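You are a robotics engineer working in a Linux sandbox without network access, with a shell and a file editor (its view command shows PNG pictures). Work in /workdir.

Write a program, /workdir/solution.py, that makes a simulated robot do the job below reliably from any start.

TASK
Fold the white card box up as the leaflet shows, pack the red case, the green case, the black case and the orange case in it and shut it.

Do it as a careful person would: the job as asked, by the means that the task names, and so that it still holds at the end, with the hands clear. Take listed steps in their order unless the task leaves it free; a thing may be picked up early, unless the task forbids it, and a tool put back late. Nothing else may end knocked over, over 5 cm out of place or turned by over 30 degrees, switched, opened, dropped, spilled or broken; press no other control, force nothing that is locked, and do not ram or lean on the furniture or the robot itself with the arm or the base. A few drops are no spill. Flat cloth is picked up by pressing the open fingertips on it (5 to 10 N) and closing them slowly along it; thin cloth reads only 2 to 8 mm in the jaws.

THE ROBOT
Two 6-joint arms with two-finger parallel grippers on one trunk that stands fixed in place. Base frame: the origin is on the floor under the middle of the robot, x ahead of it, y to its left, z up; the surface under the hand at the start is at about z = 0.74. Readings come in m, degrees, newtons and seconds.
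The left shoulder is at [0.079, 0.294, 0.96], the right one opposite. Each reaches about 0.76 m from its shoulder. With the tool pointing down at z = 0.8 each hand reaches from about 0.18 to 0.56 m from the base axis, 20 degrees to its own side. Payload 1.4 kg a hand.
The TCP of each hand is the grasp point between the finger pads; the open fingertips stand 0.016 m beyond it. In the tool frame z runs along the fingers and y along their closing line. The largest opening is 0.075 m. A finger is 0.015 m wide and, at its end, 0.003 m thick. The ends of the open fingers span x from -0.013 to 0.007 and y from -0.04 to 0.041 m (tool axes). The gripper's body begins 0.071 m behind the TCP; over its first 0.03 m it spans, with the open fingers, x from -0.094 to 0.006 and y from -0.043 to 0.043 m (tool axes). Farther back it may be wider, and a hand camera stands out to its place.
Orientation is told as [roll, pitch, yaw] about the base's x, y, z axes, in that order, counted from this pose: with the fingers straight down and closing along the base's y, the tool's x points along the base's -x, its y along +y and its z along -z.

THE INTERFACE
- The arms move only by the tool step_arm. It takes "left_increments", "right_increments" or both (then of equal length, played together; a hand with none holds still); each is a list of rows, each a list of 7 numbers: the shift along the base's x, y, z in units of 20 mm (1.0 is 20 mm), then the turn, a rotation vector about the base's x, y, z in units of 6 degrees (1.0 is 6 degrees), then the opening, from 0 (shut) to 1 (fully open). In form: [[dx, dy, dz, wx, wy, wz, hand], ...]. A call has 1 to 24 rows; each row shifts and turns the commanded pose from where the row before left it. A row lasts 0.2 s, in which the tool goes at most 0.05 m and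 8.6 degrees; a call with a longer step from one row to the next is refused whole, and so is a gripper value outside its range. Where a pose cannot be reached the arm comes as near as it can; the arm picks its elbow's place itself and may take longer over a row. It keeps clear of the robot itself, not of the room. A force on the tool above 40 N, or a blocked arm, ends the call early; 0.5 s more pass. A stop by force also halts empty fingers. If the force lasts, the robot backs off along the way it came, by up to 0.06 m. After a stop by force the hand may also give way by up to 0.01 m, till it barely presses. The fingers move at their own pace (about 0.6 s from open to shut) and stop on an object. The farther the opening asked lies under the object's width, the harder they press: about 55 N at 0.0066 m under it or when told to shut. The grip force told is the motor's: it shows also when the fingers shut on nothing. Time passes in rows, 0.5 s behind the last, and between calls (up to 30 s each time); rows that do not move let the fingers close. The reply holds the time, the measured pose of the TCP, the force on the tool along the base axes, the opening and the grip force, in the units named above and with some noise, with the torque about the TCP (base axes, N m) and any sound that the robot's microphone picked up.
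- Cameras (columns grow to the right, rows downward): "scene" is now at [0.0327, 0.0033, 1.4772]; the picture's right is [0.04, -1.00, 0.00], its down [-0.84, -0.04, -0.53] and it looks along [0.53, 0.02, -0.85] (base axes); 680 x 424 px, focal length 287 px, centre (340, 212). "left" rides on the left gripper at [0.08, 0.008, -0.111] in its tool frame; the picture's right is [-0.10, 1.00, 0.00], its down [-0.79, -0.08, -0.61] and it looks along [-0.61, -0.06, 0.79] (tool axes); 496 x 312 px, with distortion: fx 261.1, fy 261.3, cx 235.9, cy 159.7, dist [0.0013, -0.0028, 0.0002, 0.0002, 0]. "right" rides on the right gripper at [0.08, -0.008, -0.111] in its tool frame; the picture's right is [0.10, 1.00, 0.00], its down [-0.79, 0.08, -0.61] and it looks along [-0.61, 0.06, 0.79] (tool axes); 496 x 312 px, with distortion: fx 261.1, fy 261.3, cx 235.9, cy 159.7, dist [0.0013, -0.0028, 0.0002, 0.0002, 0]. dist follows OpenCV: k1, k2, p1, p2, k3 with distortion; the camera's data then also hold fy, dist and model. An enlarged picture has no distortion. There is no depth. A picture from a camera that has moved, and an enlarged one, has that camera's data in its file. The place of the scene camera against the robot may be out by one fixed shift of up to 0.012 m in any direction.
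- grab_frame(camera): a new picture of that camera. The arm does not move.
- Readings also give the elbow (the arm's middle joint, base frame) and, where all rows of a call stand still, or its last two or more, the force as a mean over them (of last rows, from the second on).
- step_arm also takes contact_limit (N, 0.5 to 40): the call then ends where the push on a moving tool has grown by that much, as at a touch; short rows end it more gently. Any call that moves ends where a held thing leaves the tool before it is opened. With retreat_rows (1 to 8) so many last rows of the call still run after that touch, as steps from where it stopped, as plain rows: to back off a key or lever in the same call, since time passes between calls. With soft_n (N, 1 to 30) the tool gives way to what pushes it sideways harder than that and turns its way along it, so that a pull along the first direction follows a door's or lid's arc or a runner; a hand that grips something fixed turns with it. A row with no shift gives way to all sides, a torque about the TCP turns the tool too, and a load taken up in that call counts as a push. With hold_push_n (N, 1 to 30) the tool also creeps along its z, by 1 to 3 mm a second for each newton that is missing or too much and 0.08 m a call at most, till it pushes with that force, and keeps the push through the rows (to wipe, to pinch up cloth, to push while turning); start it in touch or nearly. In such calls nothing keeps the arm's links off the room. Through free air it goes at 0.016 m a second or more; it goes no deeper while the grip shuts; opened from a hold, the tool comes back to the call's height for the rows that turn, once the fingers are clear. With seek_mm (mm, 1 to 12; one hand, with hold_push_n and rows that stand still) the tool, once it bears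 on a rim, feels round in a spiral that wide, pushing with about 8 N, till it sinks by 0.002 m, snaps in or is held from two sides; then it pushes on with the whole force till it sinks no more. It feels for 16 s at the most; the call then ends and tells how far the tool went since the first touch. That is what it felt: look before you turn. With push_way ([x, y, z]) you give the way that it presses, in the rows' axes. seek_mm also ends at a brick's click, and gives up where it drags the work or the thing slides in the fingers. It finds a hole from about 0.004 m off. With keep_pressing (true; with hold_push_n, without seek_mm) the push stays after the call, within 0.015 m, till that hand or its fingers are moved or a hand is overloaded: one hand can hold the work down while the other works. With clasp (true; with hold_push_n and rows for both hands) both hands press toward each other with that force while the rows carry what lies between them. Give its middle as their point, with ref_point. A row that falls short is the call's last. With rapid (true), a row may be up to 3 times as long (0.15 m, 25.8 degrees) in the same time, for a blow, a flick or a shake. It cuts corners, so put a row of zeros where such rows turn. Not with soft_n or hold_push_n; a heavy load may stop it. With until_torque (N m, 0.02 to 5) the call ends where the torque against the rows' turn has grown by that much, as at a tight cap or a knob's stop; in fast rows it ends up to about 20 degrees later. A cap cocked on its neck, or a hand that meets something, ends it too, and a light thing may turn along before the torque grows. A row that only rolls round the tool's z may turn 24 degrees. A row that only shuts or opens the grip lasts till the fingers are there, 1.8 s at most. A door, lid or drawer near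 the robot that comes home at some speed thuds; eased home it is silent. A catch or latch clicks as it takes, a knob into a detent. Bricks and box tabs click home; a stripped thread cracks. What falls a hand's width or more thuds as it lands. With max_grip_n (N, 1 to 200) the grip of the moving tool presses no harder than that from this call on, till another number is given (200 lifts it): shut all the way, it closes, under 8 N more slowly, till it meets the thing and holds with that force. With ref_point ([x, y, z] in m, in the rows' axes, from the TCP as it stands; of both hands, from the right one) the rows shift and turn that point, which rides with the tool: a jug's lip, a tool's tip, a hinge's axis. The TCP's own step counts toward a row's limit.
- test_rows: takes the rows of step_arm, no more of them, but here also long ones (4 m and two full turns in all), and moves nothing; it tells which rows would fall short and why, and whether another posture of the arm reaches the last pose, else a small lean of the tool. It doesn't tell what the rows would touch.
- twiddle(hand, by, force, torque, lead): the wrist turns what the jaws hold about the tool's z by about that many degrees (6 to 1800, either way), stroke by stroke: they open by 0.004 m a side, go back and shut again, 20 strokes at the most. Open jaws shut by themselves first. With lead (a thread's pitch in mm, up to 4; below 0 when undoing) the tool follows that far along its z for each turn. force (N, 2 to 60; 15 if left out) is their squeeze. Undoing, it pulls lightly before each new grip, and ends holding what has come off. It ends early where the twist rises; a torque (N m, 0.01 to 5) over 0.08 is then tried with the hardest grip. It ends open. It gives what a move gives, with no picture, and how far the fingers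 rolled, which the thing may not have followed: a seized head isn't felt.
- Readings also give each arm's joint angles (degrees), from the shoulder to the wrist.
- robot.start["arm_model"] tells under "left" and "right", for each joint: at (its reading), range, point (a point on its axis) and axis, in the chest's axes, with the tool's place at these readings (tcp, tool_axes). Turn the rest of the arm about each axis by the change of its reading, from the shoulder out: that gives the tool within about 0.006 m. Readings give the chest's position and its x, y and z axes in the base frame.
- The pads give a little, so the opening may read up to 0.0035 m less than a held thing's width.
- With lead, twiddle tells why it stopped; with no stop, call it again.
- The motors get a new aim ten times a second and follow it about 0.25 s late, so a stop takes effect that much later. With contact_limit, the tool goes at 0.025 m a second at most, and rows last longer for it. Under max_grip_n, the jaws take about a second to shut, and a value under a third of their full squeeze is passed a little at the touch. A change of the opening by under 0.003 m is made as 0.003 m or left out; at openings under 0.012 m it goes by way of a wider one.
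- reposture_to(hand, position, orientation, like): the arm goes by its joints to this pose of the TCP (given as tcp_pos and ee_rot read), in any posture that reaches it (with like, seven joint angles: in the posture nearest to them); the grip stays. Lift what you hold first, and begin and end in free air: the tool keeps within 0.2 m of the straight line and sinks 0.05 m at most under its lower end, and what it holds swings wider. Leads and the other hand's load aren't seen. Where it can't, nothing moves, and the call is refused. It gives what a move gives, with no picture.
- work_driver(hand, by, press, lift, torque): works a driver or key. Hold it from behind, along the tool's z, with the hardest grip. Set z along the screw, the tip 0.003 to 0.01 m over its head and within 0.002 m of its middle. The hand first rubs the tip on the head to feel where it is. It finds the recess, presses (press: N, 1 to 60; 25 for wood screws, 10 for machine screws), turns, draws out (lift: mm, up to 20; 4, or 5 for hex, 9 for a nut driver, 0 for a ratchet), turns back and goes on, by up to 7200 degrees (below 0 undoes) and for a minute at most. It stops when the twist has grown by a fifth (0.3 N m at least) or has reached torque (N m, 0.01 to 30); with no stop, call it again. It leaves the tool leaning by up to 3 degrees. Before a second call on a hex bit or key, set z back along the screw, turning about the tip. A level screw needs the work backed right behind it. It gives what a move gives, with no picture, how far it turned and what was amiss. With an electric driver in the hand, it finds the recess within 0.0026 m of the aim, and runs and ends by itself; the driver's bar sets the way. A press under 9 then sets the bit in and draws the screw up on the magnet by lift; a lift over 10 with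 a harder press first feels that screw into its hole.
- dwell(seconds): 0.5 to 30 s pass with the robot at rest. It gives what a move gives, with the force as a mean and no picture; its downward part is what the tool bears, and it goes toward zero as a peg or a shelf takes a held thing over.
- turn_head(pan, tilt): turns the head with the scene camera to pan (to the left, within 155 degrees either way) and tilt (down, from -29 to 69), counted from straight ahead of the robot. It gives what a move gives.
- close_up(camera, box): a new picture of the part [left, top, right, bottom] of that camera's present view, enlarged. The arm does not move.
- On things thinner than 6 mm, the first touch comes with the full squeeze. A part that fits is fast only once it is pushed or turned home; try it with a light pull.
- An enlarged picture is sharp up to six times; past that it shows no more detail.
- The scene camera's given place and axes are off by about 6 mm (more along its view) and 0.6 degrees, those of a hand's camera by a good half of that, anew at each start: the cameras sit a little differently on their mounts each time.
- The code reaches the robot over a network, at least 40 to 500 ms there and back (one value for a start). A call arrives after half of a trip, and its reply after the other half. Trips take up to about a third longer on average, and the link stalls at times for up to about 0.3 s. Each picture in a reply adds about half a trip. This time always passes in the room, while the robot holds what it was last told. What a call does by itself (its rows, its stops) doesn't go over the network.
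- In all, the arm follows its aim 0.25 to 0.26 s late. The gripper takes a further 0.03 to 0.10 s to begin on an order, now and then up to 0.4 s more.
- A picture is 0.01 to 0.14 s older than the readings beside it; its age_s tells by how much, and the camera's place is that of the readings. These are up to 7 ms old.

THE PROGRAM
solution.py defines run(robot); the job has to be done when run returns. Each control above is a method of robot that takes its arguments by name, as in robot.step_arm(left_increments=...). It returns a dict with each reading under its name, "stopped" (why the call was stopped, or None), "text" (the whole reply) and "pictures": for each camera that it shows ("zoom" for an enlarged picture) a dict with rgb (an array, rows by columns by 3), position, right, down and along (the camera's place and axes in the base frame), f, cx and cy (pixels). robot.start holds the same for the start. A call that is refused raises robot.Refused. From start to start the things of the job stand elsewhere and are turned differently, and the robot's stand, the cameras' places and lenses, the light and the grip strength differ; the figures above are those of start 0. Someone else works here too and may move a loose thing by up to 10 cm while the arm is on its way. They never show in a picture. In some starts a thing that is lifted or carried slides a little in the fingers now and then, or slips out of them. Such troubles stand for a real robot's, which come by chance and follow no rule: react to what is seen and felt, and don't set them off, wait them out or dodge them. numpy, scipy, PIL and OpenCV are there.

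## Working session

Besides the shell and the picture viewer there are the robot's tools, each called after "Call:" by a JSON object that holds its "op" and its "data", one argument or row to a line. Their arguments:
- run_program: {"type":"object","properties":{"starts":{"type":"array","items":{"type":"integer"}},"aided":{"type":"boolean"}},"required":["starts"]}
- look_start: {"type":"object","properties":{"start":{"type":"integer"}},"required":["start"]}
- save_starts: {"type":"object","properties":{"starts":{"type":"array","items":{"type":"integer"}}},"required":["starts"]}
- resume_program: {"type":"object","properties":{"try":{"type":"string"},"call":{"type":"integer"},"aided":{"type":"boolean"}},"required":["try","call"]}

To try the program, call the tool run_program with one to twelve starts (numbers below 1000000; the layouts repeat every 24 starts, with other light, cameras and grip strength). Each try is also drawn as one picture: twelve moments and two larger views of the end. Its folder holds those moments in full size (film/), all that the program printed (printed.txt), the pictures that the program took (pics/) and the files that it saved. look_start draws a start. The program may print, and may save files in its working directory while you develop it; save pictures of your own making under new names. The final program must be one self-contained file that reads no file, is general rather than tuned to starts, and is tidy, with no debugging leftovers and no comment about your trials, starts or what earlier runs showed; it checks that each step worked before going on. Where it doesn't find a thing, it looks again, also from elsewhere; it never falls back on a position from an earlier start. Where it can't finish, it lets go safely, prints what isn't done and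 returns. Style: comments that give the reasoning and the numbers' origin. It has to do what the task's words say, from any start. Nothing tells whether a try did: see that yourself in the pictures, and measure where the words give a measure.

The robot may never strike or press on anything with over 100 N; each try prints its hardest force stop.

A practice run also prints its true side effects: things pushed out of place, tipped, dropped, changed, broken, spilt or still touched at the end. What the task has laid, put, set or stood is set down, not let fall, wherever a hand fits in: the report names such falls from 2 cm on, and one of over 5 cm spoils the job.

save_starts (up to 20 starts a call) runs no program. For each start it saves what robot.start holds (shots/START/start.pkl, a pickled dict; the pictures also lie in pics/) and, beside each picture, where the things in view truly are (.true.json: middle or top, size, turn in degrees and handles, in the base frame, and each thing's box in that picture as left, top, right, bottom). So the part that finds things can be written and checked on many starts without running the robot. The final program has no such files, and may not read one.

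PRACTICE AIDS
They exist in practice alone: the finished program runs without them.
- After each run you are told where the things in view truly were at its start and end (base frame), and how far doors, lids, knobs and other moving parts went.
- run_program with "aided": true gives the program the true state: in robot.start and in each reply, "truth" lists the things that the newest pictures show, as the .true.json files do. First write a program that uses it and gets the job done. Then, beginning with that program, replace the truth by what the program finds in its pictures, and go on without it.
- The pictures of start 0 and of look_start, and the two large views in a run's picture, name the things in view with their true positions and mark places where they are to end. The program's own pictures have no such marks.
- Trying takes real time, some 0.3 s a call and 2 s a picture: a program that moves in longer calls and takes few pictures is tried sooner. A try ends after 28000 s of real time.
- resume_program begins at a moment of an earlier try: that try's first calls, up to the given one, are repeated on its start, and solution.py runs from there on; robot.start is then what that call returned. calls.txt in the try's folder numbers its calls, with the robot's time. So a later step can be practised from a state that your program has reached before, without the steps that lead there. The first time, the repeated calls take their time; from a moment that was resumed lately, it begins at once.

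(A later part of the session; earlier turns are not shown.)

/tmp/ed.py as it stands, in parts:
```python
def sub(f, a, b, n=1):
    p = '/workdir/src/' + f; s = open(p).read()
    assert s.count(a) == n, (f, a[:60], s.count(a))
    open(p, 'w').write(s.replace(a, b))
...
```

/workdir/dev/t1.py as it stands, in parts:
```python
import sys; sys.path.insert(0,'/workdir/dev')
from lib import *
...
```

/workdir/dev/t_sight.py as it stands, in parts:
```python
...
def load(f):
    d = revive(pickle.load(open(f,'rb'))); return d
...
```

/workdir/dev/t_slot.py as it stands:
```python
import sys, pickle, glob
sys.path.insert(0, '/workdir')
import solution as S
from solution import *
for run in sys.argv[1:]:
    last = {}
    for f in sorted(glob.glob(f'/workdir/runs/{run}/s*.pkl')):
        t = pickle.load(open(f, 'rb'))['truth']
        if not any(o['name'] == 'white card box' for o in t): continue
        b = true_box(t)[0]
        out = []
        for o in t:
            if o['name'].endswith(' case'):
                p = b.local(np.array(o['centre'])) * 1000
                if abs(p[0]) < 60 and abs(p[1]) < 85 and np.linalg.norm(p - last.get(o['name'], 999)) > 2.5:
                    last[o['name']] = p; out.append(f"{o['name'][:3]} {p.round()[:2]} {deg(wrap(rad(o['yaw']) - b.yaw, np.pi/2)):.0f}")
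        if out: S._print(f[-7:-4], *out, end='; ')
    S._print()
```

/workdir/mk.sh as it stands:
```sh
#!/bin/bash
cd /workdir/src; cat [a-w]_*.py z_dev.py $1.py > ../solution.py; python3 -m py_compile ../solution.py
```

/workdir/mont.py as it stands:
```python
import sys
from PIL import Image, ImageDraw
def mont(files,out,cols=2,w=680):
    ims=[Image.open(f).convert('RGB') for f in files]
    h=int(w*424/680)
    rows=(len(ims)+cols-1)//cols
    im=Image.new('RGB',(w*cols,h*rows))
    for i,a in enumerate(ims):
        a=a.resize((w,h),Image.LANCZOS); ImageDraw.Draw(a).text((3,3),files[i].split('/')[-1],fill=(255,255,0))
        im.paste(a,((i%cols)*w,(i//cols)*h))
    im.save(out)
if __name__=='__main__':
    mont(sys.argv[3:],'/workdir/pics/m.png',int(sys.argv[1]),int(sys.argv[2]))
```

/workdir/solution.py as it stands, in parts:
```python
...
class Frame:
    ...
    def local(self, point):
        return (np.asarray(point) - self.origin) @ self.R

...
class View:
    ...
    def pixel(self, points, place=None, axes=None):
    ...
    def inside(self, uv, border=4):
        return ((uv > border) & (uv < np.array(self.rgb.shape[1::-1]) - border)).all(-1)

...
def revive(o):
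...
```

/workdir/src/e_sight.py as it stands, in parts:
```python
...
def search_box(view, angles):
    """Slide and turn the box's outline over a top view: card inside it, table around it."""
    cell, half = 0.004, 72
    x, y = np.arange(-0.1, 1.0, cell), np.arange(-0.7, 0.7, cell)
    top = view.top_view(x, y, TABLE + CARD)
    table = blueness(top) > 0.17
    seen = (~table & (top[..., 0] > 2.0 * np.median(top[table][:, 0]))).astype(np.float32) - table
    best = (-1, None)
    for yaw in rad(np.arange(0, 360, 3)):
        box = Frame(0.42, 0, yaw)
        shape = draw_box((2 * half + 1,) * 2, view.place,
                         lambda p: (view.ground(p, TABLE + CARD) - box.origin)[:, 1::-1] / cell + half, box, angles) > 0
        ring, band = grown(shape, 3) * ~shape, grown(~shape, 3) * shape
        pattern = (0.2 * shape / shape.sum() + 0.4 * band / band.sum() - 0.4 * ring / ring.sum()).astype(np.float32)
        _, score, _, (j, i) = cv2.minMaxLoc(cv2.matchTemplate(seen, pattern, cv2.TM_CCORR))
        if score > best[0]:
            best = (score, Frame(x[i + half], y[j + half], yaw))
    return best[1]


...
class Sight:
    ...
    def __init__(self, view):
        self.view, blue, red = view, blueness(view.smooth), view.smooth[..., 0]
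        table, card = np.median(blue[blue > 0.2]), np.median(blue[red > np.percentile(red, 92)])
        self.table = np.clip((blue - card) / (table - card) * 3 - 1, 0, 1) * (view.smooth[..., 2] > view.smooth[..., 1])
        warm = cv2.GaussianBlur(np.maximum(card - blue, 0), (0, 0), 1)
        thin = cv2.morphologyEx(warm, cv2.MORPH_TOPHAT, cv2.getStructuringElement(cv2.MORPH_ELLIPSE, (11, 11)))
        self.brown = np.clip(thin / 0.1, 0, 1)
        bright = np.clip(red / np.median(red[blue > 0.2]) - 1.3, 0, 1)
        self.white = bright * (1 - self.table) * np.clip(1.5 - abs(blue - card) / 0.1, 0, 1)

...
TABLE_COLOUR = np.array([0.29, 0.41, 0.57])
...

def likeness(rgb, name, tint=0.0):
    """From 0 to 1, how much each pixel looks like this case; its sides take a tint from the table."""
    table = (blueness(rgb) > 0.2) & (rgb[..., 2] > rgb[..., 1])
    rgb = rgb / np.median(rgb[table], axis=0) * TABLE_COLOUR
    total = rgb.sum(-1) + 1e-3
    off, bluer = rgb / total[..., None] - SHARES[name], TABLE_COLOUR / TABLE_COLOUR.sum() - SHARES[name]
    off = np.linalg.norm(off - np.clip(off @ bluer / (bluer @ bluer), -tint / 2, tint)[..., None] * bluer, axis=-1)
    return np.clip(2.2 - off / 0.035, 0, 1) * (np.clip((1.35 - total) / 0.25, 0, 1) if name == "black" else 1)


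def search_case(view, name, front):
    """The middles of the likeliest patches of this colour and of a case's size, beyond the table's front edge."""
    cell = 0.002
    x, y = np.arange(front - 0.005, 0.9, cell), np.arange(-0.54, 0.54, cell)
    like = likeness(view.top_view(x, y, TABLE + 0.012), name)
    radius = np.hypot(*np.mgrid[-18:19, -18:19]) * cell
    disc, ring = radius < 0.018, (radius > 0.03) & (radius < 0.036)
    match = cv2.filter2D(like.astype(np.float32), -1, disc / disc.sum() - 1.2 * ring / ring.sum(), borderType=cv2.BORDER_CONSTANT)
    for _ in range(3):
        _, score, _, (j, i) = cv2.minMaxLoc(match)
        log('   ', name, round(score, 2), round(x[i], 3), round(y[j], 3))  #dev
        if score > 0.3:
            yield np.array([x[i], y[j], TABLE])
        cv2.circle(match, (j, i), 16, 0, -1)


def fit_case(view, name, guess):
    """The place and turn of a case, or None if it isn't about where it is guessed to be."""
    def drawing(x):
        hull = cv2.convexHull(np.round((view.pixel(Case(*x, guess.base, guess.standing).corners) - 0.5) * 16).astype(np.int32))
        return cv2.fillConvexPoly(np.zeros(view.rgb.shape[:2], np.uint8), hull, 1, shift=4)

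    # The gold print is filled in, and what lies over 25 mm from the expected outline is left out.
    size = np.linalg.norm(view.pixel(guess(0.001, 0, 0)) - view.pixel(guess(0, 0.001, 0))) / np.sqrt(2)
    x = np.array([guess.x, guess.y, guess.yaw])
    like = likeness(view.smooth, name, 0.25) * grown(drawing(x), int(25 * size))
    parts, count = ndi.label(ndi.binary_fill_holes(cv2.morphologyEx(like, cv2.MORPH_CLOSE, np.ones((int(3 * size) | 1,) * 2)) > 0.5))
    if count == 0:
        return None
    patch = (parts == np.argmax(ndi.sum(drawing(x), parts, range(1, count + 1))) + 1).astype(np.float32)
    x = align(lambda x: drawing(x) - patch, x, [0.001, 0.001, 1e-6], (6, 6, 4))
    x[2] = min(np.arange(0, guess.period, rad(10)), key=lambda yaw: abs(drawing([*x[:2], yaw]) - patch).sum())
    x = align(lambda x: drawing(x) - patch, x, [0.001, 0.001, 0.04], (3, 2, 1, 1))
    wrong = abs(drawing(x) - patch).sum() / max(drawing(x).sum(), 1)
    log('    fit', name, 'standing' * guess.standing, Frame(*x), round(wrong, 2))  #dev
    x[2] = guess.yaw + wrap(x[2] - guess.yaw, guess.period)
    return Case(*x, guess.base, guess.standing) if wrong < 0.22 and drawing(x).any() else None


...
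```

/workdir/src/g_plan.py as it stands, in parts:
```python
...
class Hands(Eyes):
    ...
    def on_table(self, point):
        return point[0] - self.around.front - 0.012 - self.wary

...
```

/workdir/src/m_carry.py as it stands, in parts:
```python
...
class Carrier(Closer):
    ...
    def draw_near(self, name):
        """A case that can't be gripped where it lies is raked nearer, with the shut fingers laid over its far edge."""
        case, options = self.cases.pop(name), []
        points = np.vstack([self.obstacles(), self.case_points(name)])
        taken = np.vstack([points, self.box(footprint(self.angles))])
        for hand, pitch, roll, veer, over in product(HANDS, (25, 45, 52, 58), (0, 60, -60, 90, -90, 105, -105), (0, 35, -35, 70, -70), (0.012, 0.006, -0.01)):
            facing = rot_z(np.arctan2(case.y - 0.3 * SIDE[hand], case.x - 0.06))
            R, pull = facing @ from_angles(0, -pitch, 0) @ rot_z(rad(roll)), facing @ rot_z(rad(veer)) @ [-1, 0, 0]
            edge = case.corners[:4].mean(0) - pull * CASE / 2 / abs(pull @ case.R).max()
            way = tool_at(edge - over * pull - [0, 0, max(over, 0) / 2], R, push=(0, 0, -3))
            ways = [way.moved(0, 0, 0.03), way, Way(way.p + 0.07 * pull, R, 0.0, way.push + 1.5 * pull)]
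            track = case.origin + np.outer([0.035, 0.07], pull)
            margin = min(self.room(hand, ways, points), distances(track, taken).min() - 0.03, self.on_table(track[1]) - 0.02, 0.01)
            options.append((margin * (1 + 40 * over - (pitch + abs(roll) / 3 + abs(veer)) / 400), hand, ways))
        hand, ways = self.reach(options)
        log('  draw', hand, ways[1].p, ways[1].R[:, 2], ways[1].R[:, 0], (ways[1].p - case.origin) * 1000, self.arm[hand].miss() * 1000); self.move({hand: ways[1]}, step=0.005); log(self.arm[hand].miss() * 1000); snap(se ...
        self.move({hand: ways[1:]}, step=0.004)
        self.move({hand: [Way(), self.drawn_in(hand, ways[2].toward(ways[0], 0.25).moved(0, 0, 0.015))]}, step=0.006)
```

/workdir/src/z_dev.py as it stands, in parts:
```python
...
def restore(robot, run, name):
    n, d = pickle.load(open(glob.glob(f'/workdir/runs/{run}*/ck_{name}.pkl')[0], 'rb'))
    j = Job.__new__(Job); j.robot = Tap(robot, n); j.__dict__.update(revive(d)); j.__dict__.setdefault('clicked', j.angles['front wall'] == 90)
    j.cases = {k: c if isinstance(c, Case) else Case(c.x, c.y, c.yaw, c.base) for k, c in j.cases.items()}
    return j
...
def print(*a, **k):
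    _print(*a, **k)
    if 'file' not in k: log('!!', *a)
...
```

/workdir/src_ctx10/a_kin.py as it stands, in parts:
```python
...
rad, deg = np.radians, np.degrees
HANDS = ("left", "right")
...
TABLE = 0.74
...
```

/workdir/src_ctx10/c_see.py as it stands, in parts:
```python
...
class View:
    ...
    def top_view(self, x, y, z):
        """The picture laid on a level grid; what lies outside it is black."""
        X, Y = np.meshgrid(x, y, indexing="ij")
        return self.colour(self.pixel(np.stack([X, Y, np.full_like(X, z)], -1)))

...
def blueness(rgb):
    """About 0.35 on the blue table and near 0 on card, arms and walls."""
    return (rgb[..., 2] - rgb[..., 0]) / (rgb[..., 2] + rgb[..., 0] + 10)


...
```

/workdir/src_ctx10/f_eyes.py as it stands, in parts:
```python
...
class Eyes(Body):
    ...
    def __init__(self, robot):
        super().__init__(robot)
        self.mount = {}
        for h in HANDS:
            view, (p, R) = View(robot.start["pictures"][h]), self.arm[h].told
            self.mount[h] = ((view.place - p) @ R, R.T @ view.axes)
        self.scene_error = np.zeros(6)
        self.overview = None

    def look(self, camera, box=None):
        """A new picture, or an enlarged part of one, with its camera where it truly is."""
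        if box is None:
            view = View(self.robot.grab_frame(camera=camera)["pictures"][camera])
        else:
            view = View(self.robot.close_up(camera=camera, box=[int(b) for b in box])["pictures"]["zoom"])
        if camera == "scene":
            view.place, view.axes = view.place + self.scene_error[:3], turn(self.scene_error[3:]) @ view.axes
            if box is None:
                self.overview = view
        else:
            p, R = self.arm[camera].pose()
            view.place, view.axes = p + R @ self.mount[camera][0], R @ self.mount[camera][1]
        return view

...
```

```bash
cd /workdir && cp -r src src_ctx11 && cat dev/ed.py && python3 - <<'E'
import sys; sys.path.insert(0,'/workdir/dev'); from ed import *
sub('f_eyes.py','''        self.overview = None
''','''        self.overview = None
        self.table_colour = {camera: 255 * TABLE_COLOUR for camera in HANDS + ("scene",)}
''')
sub('f_eyes.py','''        if camera == "scene":
            view.place''','''        # Colours are judged against the table's; a picture without table takes that camera's last one.
        table = view.smooth[(blueness(view.smooth) > 0.2) & (view.smooth[..., 2] > view.smooth[..., 1])]
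        if len(table) > 3000:
            self.table_colour[camera] = np.median(table, axis=0)
        view.table_colour = self.table_colour[camera]
        if camera == "scene":
            view.place''')
sub('e_sight.py','''def likeness(rgb, name, tint=0.0):''','''def likeness(rgb, table_colour, name, tint=0.0):''')
sub('e_sight.py','''    table = (blueness(rgb) > 0.2) & (rgb[..., 2] > rgb[..., 1])
    rgb = rgb / np.median(rgb[table], axis=0) * TABLE_COLOUR
''','''    rgb = rgb / table_colour * TABLE_COLOUR
''')
sub('e_sight.py','likeness(view.top_view(x, y, TABLE + 0.012), name)','likeness(view.top_view(x, y, TABLE + 0.012), view.table_colour, name)')
sub('e_sight.py','likeness(view.smooth, name, 0.25)','likeness(view.smooth, view.table_colour, name, 0.25)')
sub('e_sight.py','''table, card = np.median(blue[blue > 0.2]), np.median(blue[red > np.percentile(red, 92)])''','''table, card = blueness(view.table_colour), np.median(blue[red >= np.percentile(red, 92)])''')
sub('e_sight.py','''red / np.median(red[blue > 0.2]) - 1.3''','''red / view.table_colour[0] - 1.3''')
sub('e_sight.py','''2.0 * np.median(top[table][:, 0])''','''2.0 * view.table_colour[0]''')
sub('z_dev.py','''j.__dict__.setdefault('clicked',''','''j.__dict__.setdefault('table_colour', {c: 255 * TABLE_COLOUR for c in HANDS + ('scene',)}); j.__dict__.setdefault('clicked',''')
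sub('m_carry.py','''self.on_table(track[1]) - 0.02, 0.01)
            options.append((margin * (1 + 40 * over - (pitch + abs(roll) / 3 + abs(veer)) / 400), hand, ways))''','''self.on_table(track[1]) - 0.02, 0.003)
            options.append((margin * np.cos(rad(veer)) ** 2 * (1 + 60 * over - (pitch + abs(roll) / 3) / 400), hand, ways))''')
E
./mk.sh x1
```

```text
def sub(f, a, b, n=1):
    p = '/workdir/src/' + f; s = open(p).read()
    assert s.count(a) == n, (f, a[:60], s.count(a))
    open(p, 'w').write(s.replace(a, b))
def between(f, a, b, new):
    p = '/workdir/src/' + f; s = open(p).read()
    i = s.index(a); k = s.index(b, i) if b else len(s)
    open(p, 'w').write(s[:i] + new + s[k:])
```

Call:
{"op": "resume_program", "data": {
  "try": "093_start2",
  "call": 715,
  "aided": true
}}

```text
start 2: the program ran to its end; ended at 1358 s after 189 calls; force stops 0; side effects: none; picture: runs/099_start2/film.png
truly, at the start (base frame, m): white card box middle [0.483, -0.074, 0.741], turned 39.0 degrees; red case middle [0.587, 0.096, 0.749], turned -85.0 degrees; white card box inside top [0.482, -0.073, 0.743], turned 39.0 degrees; green case middle [0.735, 0.075, 0.749], turned 168.0 degrees; black case middle [0.44, -0.269, 0.749], turned 146.0 degrees; orange case middle [0.333, -0.302, 0.749], turned -1.0 degrees; white card box left front ear middle [0.453, -0.208, 0.741], turned to -0.0 degrees (shut 90.0, open 0.0); slim brass core middle [0.39, -0.38, 0.751], turned -90.0 degrees; white card box left side middle [0.399, -0.142, 0.741], turned to 0.0 degrees (shut 90.0, open 0.0); stout brass core middle [0.39, -0.44, 0.751], turned -90.0 degrees; yellow mould half middle [0.48, -0.41, 0.748], turned -90.0 degrees; white card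 box left back ear middle [0.347, -0.077, 0.741], turned to 0.0 degrees (shut 90.0, open 0.0); white card box front wall middle [0.535, -0.139, 0.741], turned to -0.0 degrees (shut 90.0, open 0.0); white card box wall top middle [0.551, -0.158, 0.741], turned to -0.0 degrees (shut 90.0, open 0.0); white card box inner wall middle [0.566, -0.177, 0.741], turned to 0.0 degrees (shut 90.0, open 0.0); bush block middle [0.57, -0.41, 0.75], turned -90.0 degrees
truly, at the end (base frame, m): white card box middle [0.44, 0.051, 0.741], turned 1.0 degrees; red case middle [0.472, 0.073, 0.752], turned -180.0 degrees; white card box inside top [0.44, 0.053, 0.743], turned 1.0 degrees; green case middle [0.474, 0.028, 0.752], turned 91.0 degrees; black case middle [0.409, 0.028, 0.752], turned -179.0 degrees; orange case middle [0.412, 0.075, 0.752], turned 93.0 degrees; slim brass core middle [0.39, -0.38, 0.751], turned -90.0 degrees; stout brass core middle [0.39, -0.44, 0.751], turned -90.0 degrees; pressure plate middle [0.375, -0.55, 0.744], turned -90.0 degrees; white card box left lid wing middle [0.356, 0.214, 0.757], turned to 91.3 degrees (shut 90.0, open 0.0); white card box lid flap middle [0.437, 0.281, 0.754], turned to 46.0 degrees (shut 90.0, open 0.0); yellow mould half middle [0.48, -0.41, 0.748], turned -90.0 degrees; white card box lid middle [0.438, 0.212, 0.742], turned to 0.1 degrees (shut 90.0, open 0.0); mould clamp middle [0.51, -0.55, 0.776], turned -90.0 degrees; brass sprue bush middle [0.57, -0.41, 0.762], turned -90.0 degrees; thumb nut middle [0.39, -0.665, 0.747], turned -90.0 degrees
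truly, parts that move: white card box left front ear turns from 90 (shut) to 0 (open) degrees: -0 at the start, -0 to 89.5 on the way, 89.5 at the end; white card box left side turns from 90 (shut) to 0 (open) degrees: 0 at the start, 0 to 88.5 on the way, 88.5 at the end; white card box left back ear turns from 90 (shut) to 0 (open) degrees: 0 at the start, 0 to 88.5 on the way, 88.5 at the end; white card box front wall turns from 90 (shut) to 0 (open) degrees: -0 at the start, -0 to 89.4 on the way, 89.4 at the end; white card box wall top turns from 90 (shut) to 0 (open) degrees: -0 at the start, -0 to 79.5 on the way, 79.5 at the end; white card box inner wall turns from 90 (shut) to 0 (open) degrees: 0 at the start, 0 to 99.4 on the way, 99.4 at the end; white card box left lid wing turns from 90 (shut) to 0 (open) degrees: 91.4 at the start, 91.3 to 91.4 on the way, 91.3 at the end; white card box lid flap turns from 90 (shut) to 0 (open) degrees: 46 at the start, 46 to 46 on the way, 46 at the end
Trying again: what the hand held has left it
```

```bash
cd /workdir && grep -vE '^    (red|green|black|orange) ' runs/099_start2/log.txt | cut -c1-220; python3 dev/t_slot.py 099_start2
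```

```text
 s23 (0.4410, 0.0502, 90.5) [ 1.  -0.8 -0.5] [0. 0.] fw=90 wt=90 iw=90 flap=43/46 ls=90 lfe=90 lbe=90 lw=93 rs=90 rfe=90 rbe=87 rw=93
P22 call 717 t 0 cpu 1: ['green'] 0
  draw left [0.76 0.07 0.76] [ 0.75 -0.25 -0.62] [ 0.32  0.95 -0.  ] [23.9  -7.94 15.  ] [ 4.36  5.8  -0.67]
[4.37 3.21 3.15]
 s24 (0.4410, 0.0502, 90.5) [ 1.  -0.8 -0.5] [0. 0.] fw=90 wt=90 iw=90 flap=43/46 ls=90 lfe=90 lbe=90 lw=93 rs=90 rfe=90 rbe=87 rw=93
    fit green  (0.7353, 0.0756, 79.0) 0.09
P23 call 730 t 1129 cpu 3: ['green'] 1
  draw left [0.76 0.07 0.75] [ 0.75 -0.25 -0.62] [ 0.32  0.95 -0.  ] [29.57 -9.83 12.  ] [5.26 4.36 3.52]
[6.2  2.6  4.75]
 s25 (0.4410, 0.0502, 90.5) [ 1.  -0.8 -0.5] [0. 0.] fw=90 wt=90 iw=90 flap=43/46 ls=90 lfe=90 lbe=90 lw=93 rs=90 rfe=90 rbe=87 rw=93
    fit green  (0.6924, 0.0900, 82.3) 0.09
P24 call 743 t 1158 cpu 4: ['green'] 2
  draw left [0.72 0.07 0.75] [ 0.67 -0.22 -0.71] [-0.06  0.93 -0.35] [ 30.11 -15.47  14.12] [ 5.3   1.27 11.93]
[0.94 1.43 0.42]
 s26 (0.4410, 0.0502, 90.5) [ 1.  -0.8 -0.5] [0. 0.] fw=90 wt=90 iw=90 flap=43/46 ls=90 lfe=90 lbe=90 lw=93 rs=90 rfe=90 rbe=87 rw=93
    fit green  (0.6357, 0.1084, -1.7) 0.09
P25 call 756 t 1184 cpu 6: ['green'] 3
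    fit green  (0.6339, 0.1080, -2.0) 0.1
   seen green [-1.8 -0.4]
    fit green  (0.6331, 0.1066, -2.1) 0.11
   seen green [-0.8 -1.4]
    fit green  (0.6307, 0.1071, -2.6) 0.14
   seen green [-2.4  0.5]
    fit green  (0.4711, 0.0385, 3.4) 0.2
   in hand -7.3 0.8 pitch -30 miss [-1.  1.  0.]
   down miss [1. 1. 4.]
 s27 (0.4410, 0.0502, 90.5) [ 1.  -0.8 -0.5] [0. 0.] fw=90 wt=90 iw=90 flap=43/46 ls=90 lfe=90 lbe=90 lw=93 rs=90 rfe=90 rbe=87 rw=93
    fit green  (0.4758, 0.0277, 0.8) 0.08
P26 call 780 t 1219 cpu 7: ['black'] 0
    fit black  (0.4410, -0.2680, 56.7) 0.14
   seen black [-0.5 -0.3]
    fit black  (0.4411, -0.2678, 55.3) 0.15
   seen black [0.2 0.2]
    fit black  (0.4414, -0.2690, 54.9) 0.15
   seen black [ 0.3 -1.3]
    fit black  (0.4083, 0.0351, 5.8) 1.12
   in hand None None pitch 0 miss [-1.  2.  3.]
   down miss [-2.  1.  1.]
 s28 (0.4410, 0.0502, 90.5) [ 1.  -0.8 -0.5] [0. 0.] fw=90 wt=90 iw=90 flap=43/46 ls=90 lfe=90 lbe=90 lw=93 rs=90 rfe=90 rbe=87 rw=93
    fit black  (0.3971, -0.5282, 72.3) 0.83
    fit black standing (0.3911, -0.5230, 97.0) 1.02
    fit black  (0.3933, 0.5265, 22.8) 1.14
    fit black standing (0.3896, 0.5217, 83.0) 1.65
    fit black  (0.4051, 0.0208, 66.8) 0.63
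    fit black standing (0.3986, 0.0206, 159.5) 0.98
    fit black  (0.3955, -0.5273, 70.9) 0.78
    fit black standing (0.3897, -0.5221, 97.9) 0.96
    fit black  (0.3943, 0.5268, 21.2) 1.16
    fit black standing (0.3905, 0.5227, 81.4) 1.67
    fit black  (0.4043, 0.0205, 23.5) 0.64
    fit black standing (0.3987, 0.0207, 159.3) 0.99
    fit black  (0.4423, 0.2909, 34.1) 1.0
    fit black standing (0.4422, 0.2907, 126.4) 1.04
    fit black  (0.4395, 0.0764, 11.3) 1.1
    fit black standing (0.4383, 0.0763, 100.9) 1.16
    fit black  (0.3968, 0.0161, 4.3) 0.33
    fit black standing (0.3910, 0.0166, 15.0) 0.59
P27 call 824 t 1270 cpu 10: ['orange'] 0
    fit orange  (0.3306, -0.3035, -3.2) 0.13
   seen orange [-3.8 -3.1]
    fit orange  (0.3298, -0.3042, -3.5) 0.15
   seen orange [-0.8 -0.6]
    fit orange  (0.3281, -0.3027, -0.9) 0.19
   seen orange [-1.7  1.5]
LOST stopped in row 5 (right hand): the held thing left the tool; the commanded pose is now the measured one
!! Trying again: what the hand held has left it
 s29 (0.4410, 0.0502, 90.5) [ 1.  -0.8 -0.5] [0. 0.] fw=90 wt=90 iw=90 flap=43/46 ls=90 lfe=90 lbe=90 lw=93 rs=90 rfe=90 rbe=87 rw=93
    fit black  (0.5177, -0.5374, -2.8) 0.83
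    fit black standing (0.5186, -0.5355, 156.9) 0.85
    fit black  (0.4042, 0.0205, 23.6) 0.74
    fit black standing (0.3986, 0.0206, 157.1) 1.01
    fit black  (0.5142, 0.5402, 4.1) 1.37
    fit black standing (0.5141, 0.5375, 23.0) 1.35
    fit black  (0.5177, -0.5375, -2.3) 0.83
    fit black standing (0.5184, -0.5354, 156.1) 0.86
    fit black  (0.4047, 0.0210, 63.5) 0.62
    fit black standing (0.3989, 0.0205, 160.0) 0.98
    fit black  (0.5107, 0.5397, 1.7) 1.45
    fit black standing (0.5125, 0.5371, 20.8) 1.51
    fit black  (0.4430, 0.2915, 35.9) 1.0
    fit black standing (0.4421, 0.2905, 126.4) 1.04
    fit black  (0.4524, 0.0648, 5.4) 0.95
    fit black standing (0.4496, 0.0670, 100.9) 1.15
    fit orange  (0.3544, -0.2830, 3.9) 0.1
P28 call 862 t 1308 cpu 13: ['orange'] 1
    fit orange  (0.3511, -0.2847, 3.0) 0.13
   seen orange [-3.3 -1.7]
    fit orange  (0.3497, -0.2862, 2.0) 0.16
   seen orange [-1.4 -1.4]
    fit orange  (0.3485, -0.2866, 2.0) 0.18
   seen orange [-1.2 -0.4]
    fit orange  (0.4097, 0.0852, 2.0) 0.13
   in hand 5.3 0.5 pitch -30 miss [-0.  1.  1.]
   down miss [ 0. -1.  3.]
 s30 (0.4411, 0.0502, 90.5) [ 1.1 -0.8 -0.5] [0. 0.] fw=90 wt=90 iw=90 flap=43/46 ls=90 lfe=90 lbe=90 lw=93 rs=90 rfe=90 rbe=87 rw=93
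    fit black  (0.4019, -0.5332, 68.3) 0.7
    fit black standing (0.3958, -0.5280, 94.4) 0.88
    fit black  (0.5168, 0.5380, 1.9) 1.31
    fit black standing (0.5172, 0.5341, 23.5) 1.29
    fit black  (0.4046, 0.0226, 30.6) 0.82
    fit black standing (0.3992, 0.0223, 155.8) 1.12
    fit black  (0.4017, -0.5331, 68.8) 0.7
    fit black standing (0.3960, -0.5282, 94.8) 0.88
    fit black  (0.5170, 0.5379, 0.8) 1.31
    fit black standing (0.5168, 0.5342, 24.3) 1.28
    fit black  (0.4047, 0.0227, 33.8) 0.81
    fit black standing (0.3992, 0.0224, 154.4) 1.12
    fit black  (0.4454, 0.2929, 34.0) 1.0
    fit black standing (0.4439, 0.2917, 124.0) 1.03
    fit black  (0.4388, 0.0797, 11.3) 1.0
    fit black standing (0.4379, 0.0786, 101.3) 1.16
    fit black  (0.3968, 0.0161, 4.1) 0.33
    fit black standing (0.3909, 0.0166, 14.7) 0.6
    fit orange  (0.4138, 0.0743, 3.3) 0.05
P29 call 904 t 1358 cpu 17: ['lid'] 0
s23 red [ 21. -32.] -1; s27 gre [-24. -34.] 0; s28 bla [-22.  31.] 0; s30 ora [24. 28.] 2; 
```

View /workdir/runs/099_start2/film.png

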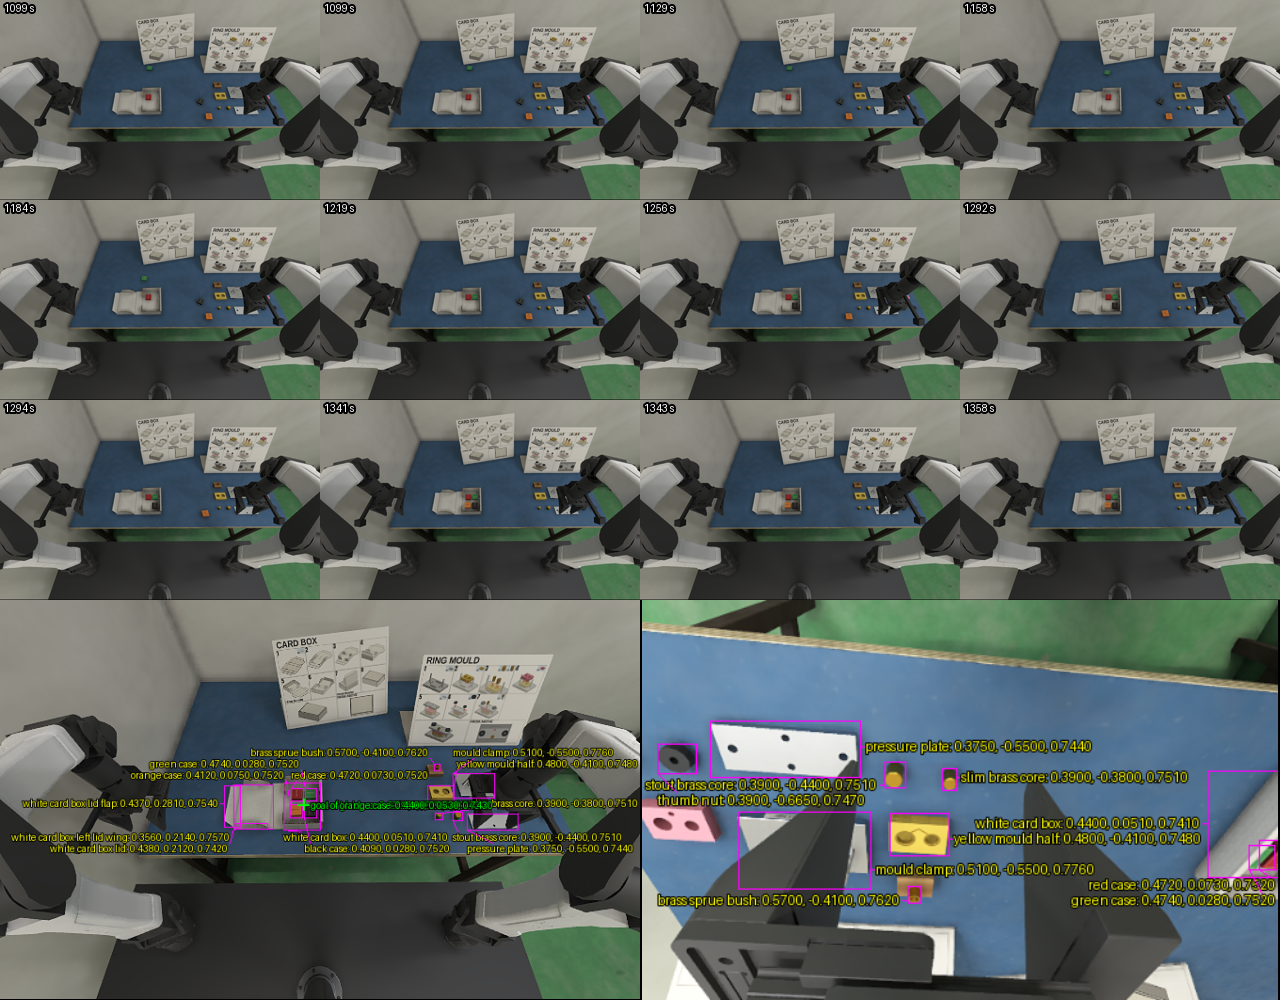

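```bash
cd /workdir && ls runs/099_start2/pics | tail -60 | tr '\n' ' '; python3 - <<'E'
from PIL import Image
import numpy as np
im=Image.open('/workdir/runs/099_start2/s30.png'); print(im.size)
E
python3 mont.py 2 680 runs/099_start2/s30.png runs/099_start2/s28.png
```

```text
906_zoom.json 906_zoom.png 907_scene.json 907_scene.png 908_zoom.json 908_zoom.png 909_zoom.json 909_zoom.png 910_zoom.json 910_zoom.png 913_left.json 913_left.png 916_zoom.json 916_zoom.png 917_zoom.json 917_zoom.png 918_zoom.json 918_zoom.png 921_right.json 921_right.png 924_zoom.json 924_zoom.png 927_right.json 927_right.png 930_right.json 930_right.png 932_right.json 932_right.png 937_right.json 937_right.png 944_scene.json 944_scene.png 945_zoom.json 945_zoom.png 946_zoom.json 946_zoom.png 947_zoom.json 947_zoom.png 948_zoom.json 948_zoom.png 949_scene.json 949_scene.png 950_zoom.json 950_zoom.png 951_zoom.json 951_zoom.png 952_zoom.json 952_zoom.png 955_left.json 955_left.png 958_zoom.json 958_zoom.png 959_zoom.json 959_zoom.png 960_zoom.json 960_zoom.png 963_right.json 963_right.png 966_zoom.json 966_zoom.png (680, 424)
```

View /workdir/pics/m.png

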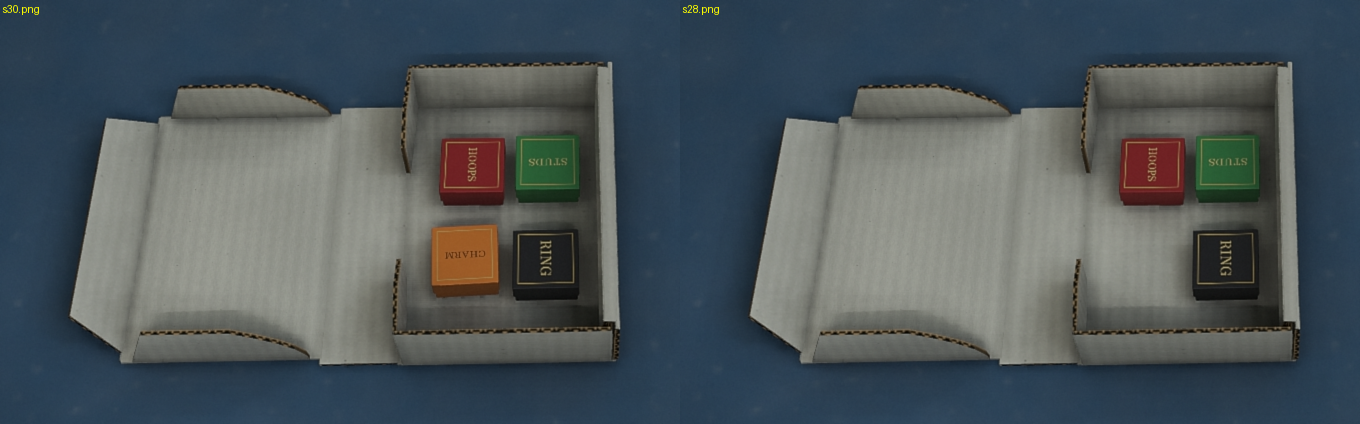

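```bash
cd /workdir && cat dev/t_slot.py; cat > dev/t_black.py <<'E'
import sys,glob,pickle; sys.path.insert(0,'/workdir')
import solution as S, numpy as np, cv2
from solution import *
S.log=lambda *a:None
for f in sorted(glob.glob('/workdir/runs/09[0-9]_*/s*.pkl')):
    d=revive(pickle.load(open(f,'rb')))
    t=[o for o in d['truth'] or [] if o['name']=='black case']
    if not t: continue
    c=np.array(t[0]['centre']); v=d['view']; box=d['box']
    if not v.inside(v.pixel(c),30): continue
    tab=v.smooth[(blueness(v.smooth)>0.2)&(v.smooth[...,2]>v.smooth[...,1])]; tc=np.median(tab,0)
    g=np.arange(-0.04,0.0401,0.001)
    top=v.top_view(c[0]+g,c[1]+g,c[2]+0.009)/tc*TABLE_COLOUR
    tot=top.sum(-1); r=np.hypot(*np.meshgrid(g,g))
    inb=abs(box.local(c)[0])<.06 and abs(box.local(c)[1])<.08
    ring=(r>0.03)&(r<.04)
    sh=top/tot[...,None]
    if inb or 's01' in f or 's20' in f: print(f[14:], 'IN' if inb else '  ', 'case',np.percentile(tot[r<0.015],[10,50,70]).round(2), np.median(sh[r<.015],0).round(3),'ring',np.percentile(tot[ring],[5,15,50]).round(2), np.median(sh[ring&(tot<np.percentile(tot[ring],25))],0).round(3), tc)
E
python3 dev/t_black.py
```

```text
import sys, pickle, glob
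sys.path.insert(0, '/workdir')
import solution as S
from solution import *
for run in sys.argv[1:]:
    last = {}
    for f in sorted(glob.glob(f'/workdir/runs/{run}/s*.pkl')):
        t = pickle.load(open(f, 'rb'))['truth']
        if not any(o['name'] == 'white card box' for o in t): continue
        b = true_box(t)[0]
        out = []
        for o in t:
            if o['name'].endswith(' case'):
                p = b.local(np.array(o['centre'])) * 1000
                if abs(p[0]) < 60 and abs(p[1]) < 85 and np.linalg.norm(p - last.get(o['name'], 999)) > 2.5:
                    last[o['name']] = p; out.append(f"{o['name'][:3]} {p.round()[:2]} {deg(wrap(rad(o['yaw']) - b.yaw, np.pi/2)):.0f}")
        if out: S._print(f[-7:-4], *out, end='; ')
    S._print()
091_start11/s24.pkl IN case [0.59 0.63 0.65] [0.33 0.32 0.35] ring [0.88 1.15 1.44] [0.35 0.33 0.32] [42.94 59.36 78.79]
091_start11/s25.pkl IN case [0.59 0.63 0.64] [0.33 0.32 0.35] ring [0.88 1.05 1.29] [0.35 0.33 0.32] [42.94 59.37 78.83]
091_start11/s26.pkl IN case [2.54 2.85 2.88] [0.34 0.33 0.33] ring [0.79 2.26 2.87] [0.34 0.33 0.33] [46.88 64.49 85.73]Traceback (most recent call last):
  File "/workdir/dev/t_black.py", line 6, in <module>
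    d=revive(pickle.load(open(f,'rb')))
             ~~~~~~~~~~~^^^^^^^^^^^^^^
EOFError: Ran out of input
```

```bash
cd /workdir && sed -i 's/^    d=revive(pickle.load(open(f,.rb.)))/    try: d=revive(pickle.load(open(f,"rb")))\n    except Exception: continue/; s/09\[0-9\]_/0[89][0-9]_/' dev/t_black.py && python3 dev/t_black.py 2>&1 | awk 'NR%2==0' | cut -c1-170 | tail -60; df -h /workdir | tail -1
```

```text
  sh=top/tot[...,None]
091_start11/s24.pkl IN case [0.59 0.63 0.65] [0.33 0.32 0.35] ring [0.88 1.15 1.44] [0.35 0.33 0.32] [42.94 59.36 78.79]
091_start11/s26.pkl IN case [2.54 2.85 2.88] [0.34 0.33 0.33] ring [0.79 2.26 2.87] [0.34 0.33 0.33] [46.88 64.49 85.73]
093_start1/s01.pkl    case [0.7  1.08 1.21] [0.33 0.32 0.35] ring [0.39 0.79 1.33] [0.28 0.32 0.39] [44.33 61.94 80.41]
093_start1/s23.pkl IN case [0.62 0.67 0.7 ] [0.33 0.32 0.35] ring [0.84 0.99 1.27] [0.47 0.31 0.25] [42.85 60.34 78.77]
093_start1/s25.pkl IN case [0.61 0.66 0.7 ] [0.33 0.32 0.35] ring [0.87 0.96 1.23] [0.39 0.31 0.31] [48.61 68.17 88.56]
093_start1/s27.pkl IN case [0.62 0.67 0.71] [0.33 0.32 0.35] ring [0.81 0.95 1.19] [0.36 0.33 0.31] [48.84 68.27 88.55]
093_start1/s29.pkl IN case [0.61 0.66 0.69] [0.33 0.32 0.35] ring [0.88 0.98 1.27] [0.46 0.31 0.26] [46.47 65.15 84.6 ]
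093_start2/s01.pkl    case [0.68 0.76 1.02] [0.34 0.33 0.33] ring [0.29 0.66 1.21] [0.24 0.32 0.44] [45.37 66.87 86.58]
093_start3/s22.pkl IN case [0.63 0.67 0.69] [0.33 0.32 0.36] ring [0.91 1.11 1.42] [0.35 0.33 0.33] [ 47.31  73.97 103.13]
093_start3/s24.pkl IN case [0.62 0.65 0.67] [0.32 0.32 0.36] ring [0.86 1.04 1.23] [0.34 0.33 0.33] [ 54.78  84.46 117.09]
093_start3/s26.pkl IN case [0.61 0.65 0.67] [0.32 0.32 0.36] ring [0.85 0.94 1.16] [0.34 0.33 0.32] [ 54.38  83.79 116.17]
093_start3/s28.pkl IN case [0.61 0.64 0.67] [0.32 0.32 0.36] ring [0.86 0.96 1.16] [0.35 0.33 0.32] [ 54.25  83.56 115.84]
093_start4/s01.pkl    case [0.67 0.74 0.92] [0.33 0.33 0.35] ring [0.36 0.68 1.18] [0.26 0.32 0.42] [ 59.62  85.68 111.14]
093_start4/s22.pkl IN case [0.6  0.65 0.66] [0.33 0.32 0.35] ring [1.07 1.16 1.43] [0.34 0.33 0.32] [ 56.81  82.38 107.16]
093_start5/s20.pkl    case [0.69 0.73 0.95] [0.34 0.33 0.33] ring [0.56 0.89 1.22] [0.24 0.32 0.44] [51.32 72.59 92.51]
094_start3/s25.pkl IN case [2.56 2.76 2.79] [0.34 0.33 0.33] ring [0.69 2.16 2.77] [0.34 0.33 0.33] [ 51.82  80.32 111.65]
099_start2/s29.pkl IN case [0.61 0.64 0.66] [0.33 0.32 0.35] ring [0.84 1.01 1.81] [0.35 0.33 0.32] [42.16 62.84 81.64]
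/dev/vda        252G  4.0G   78G   5% /
```

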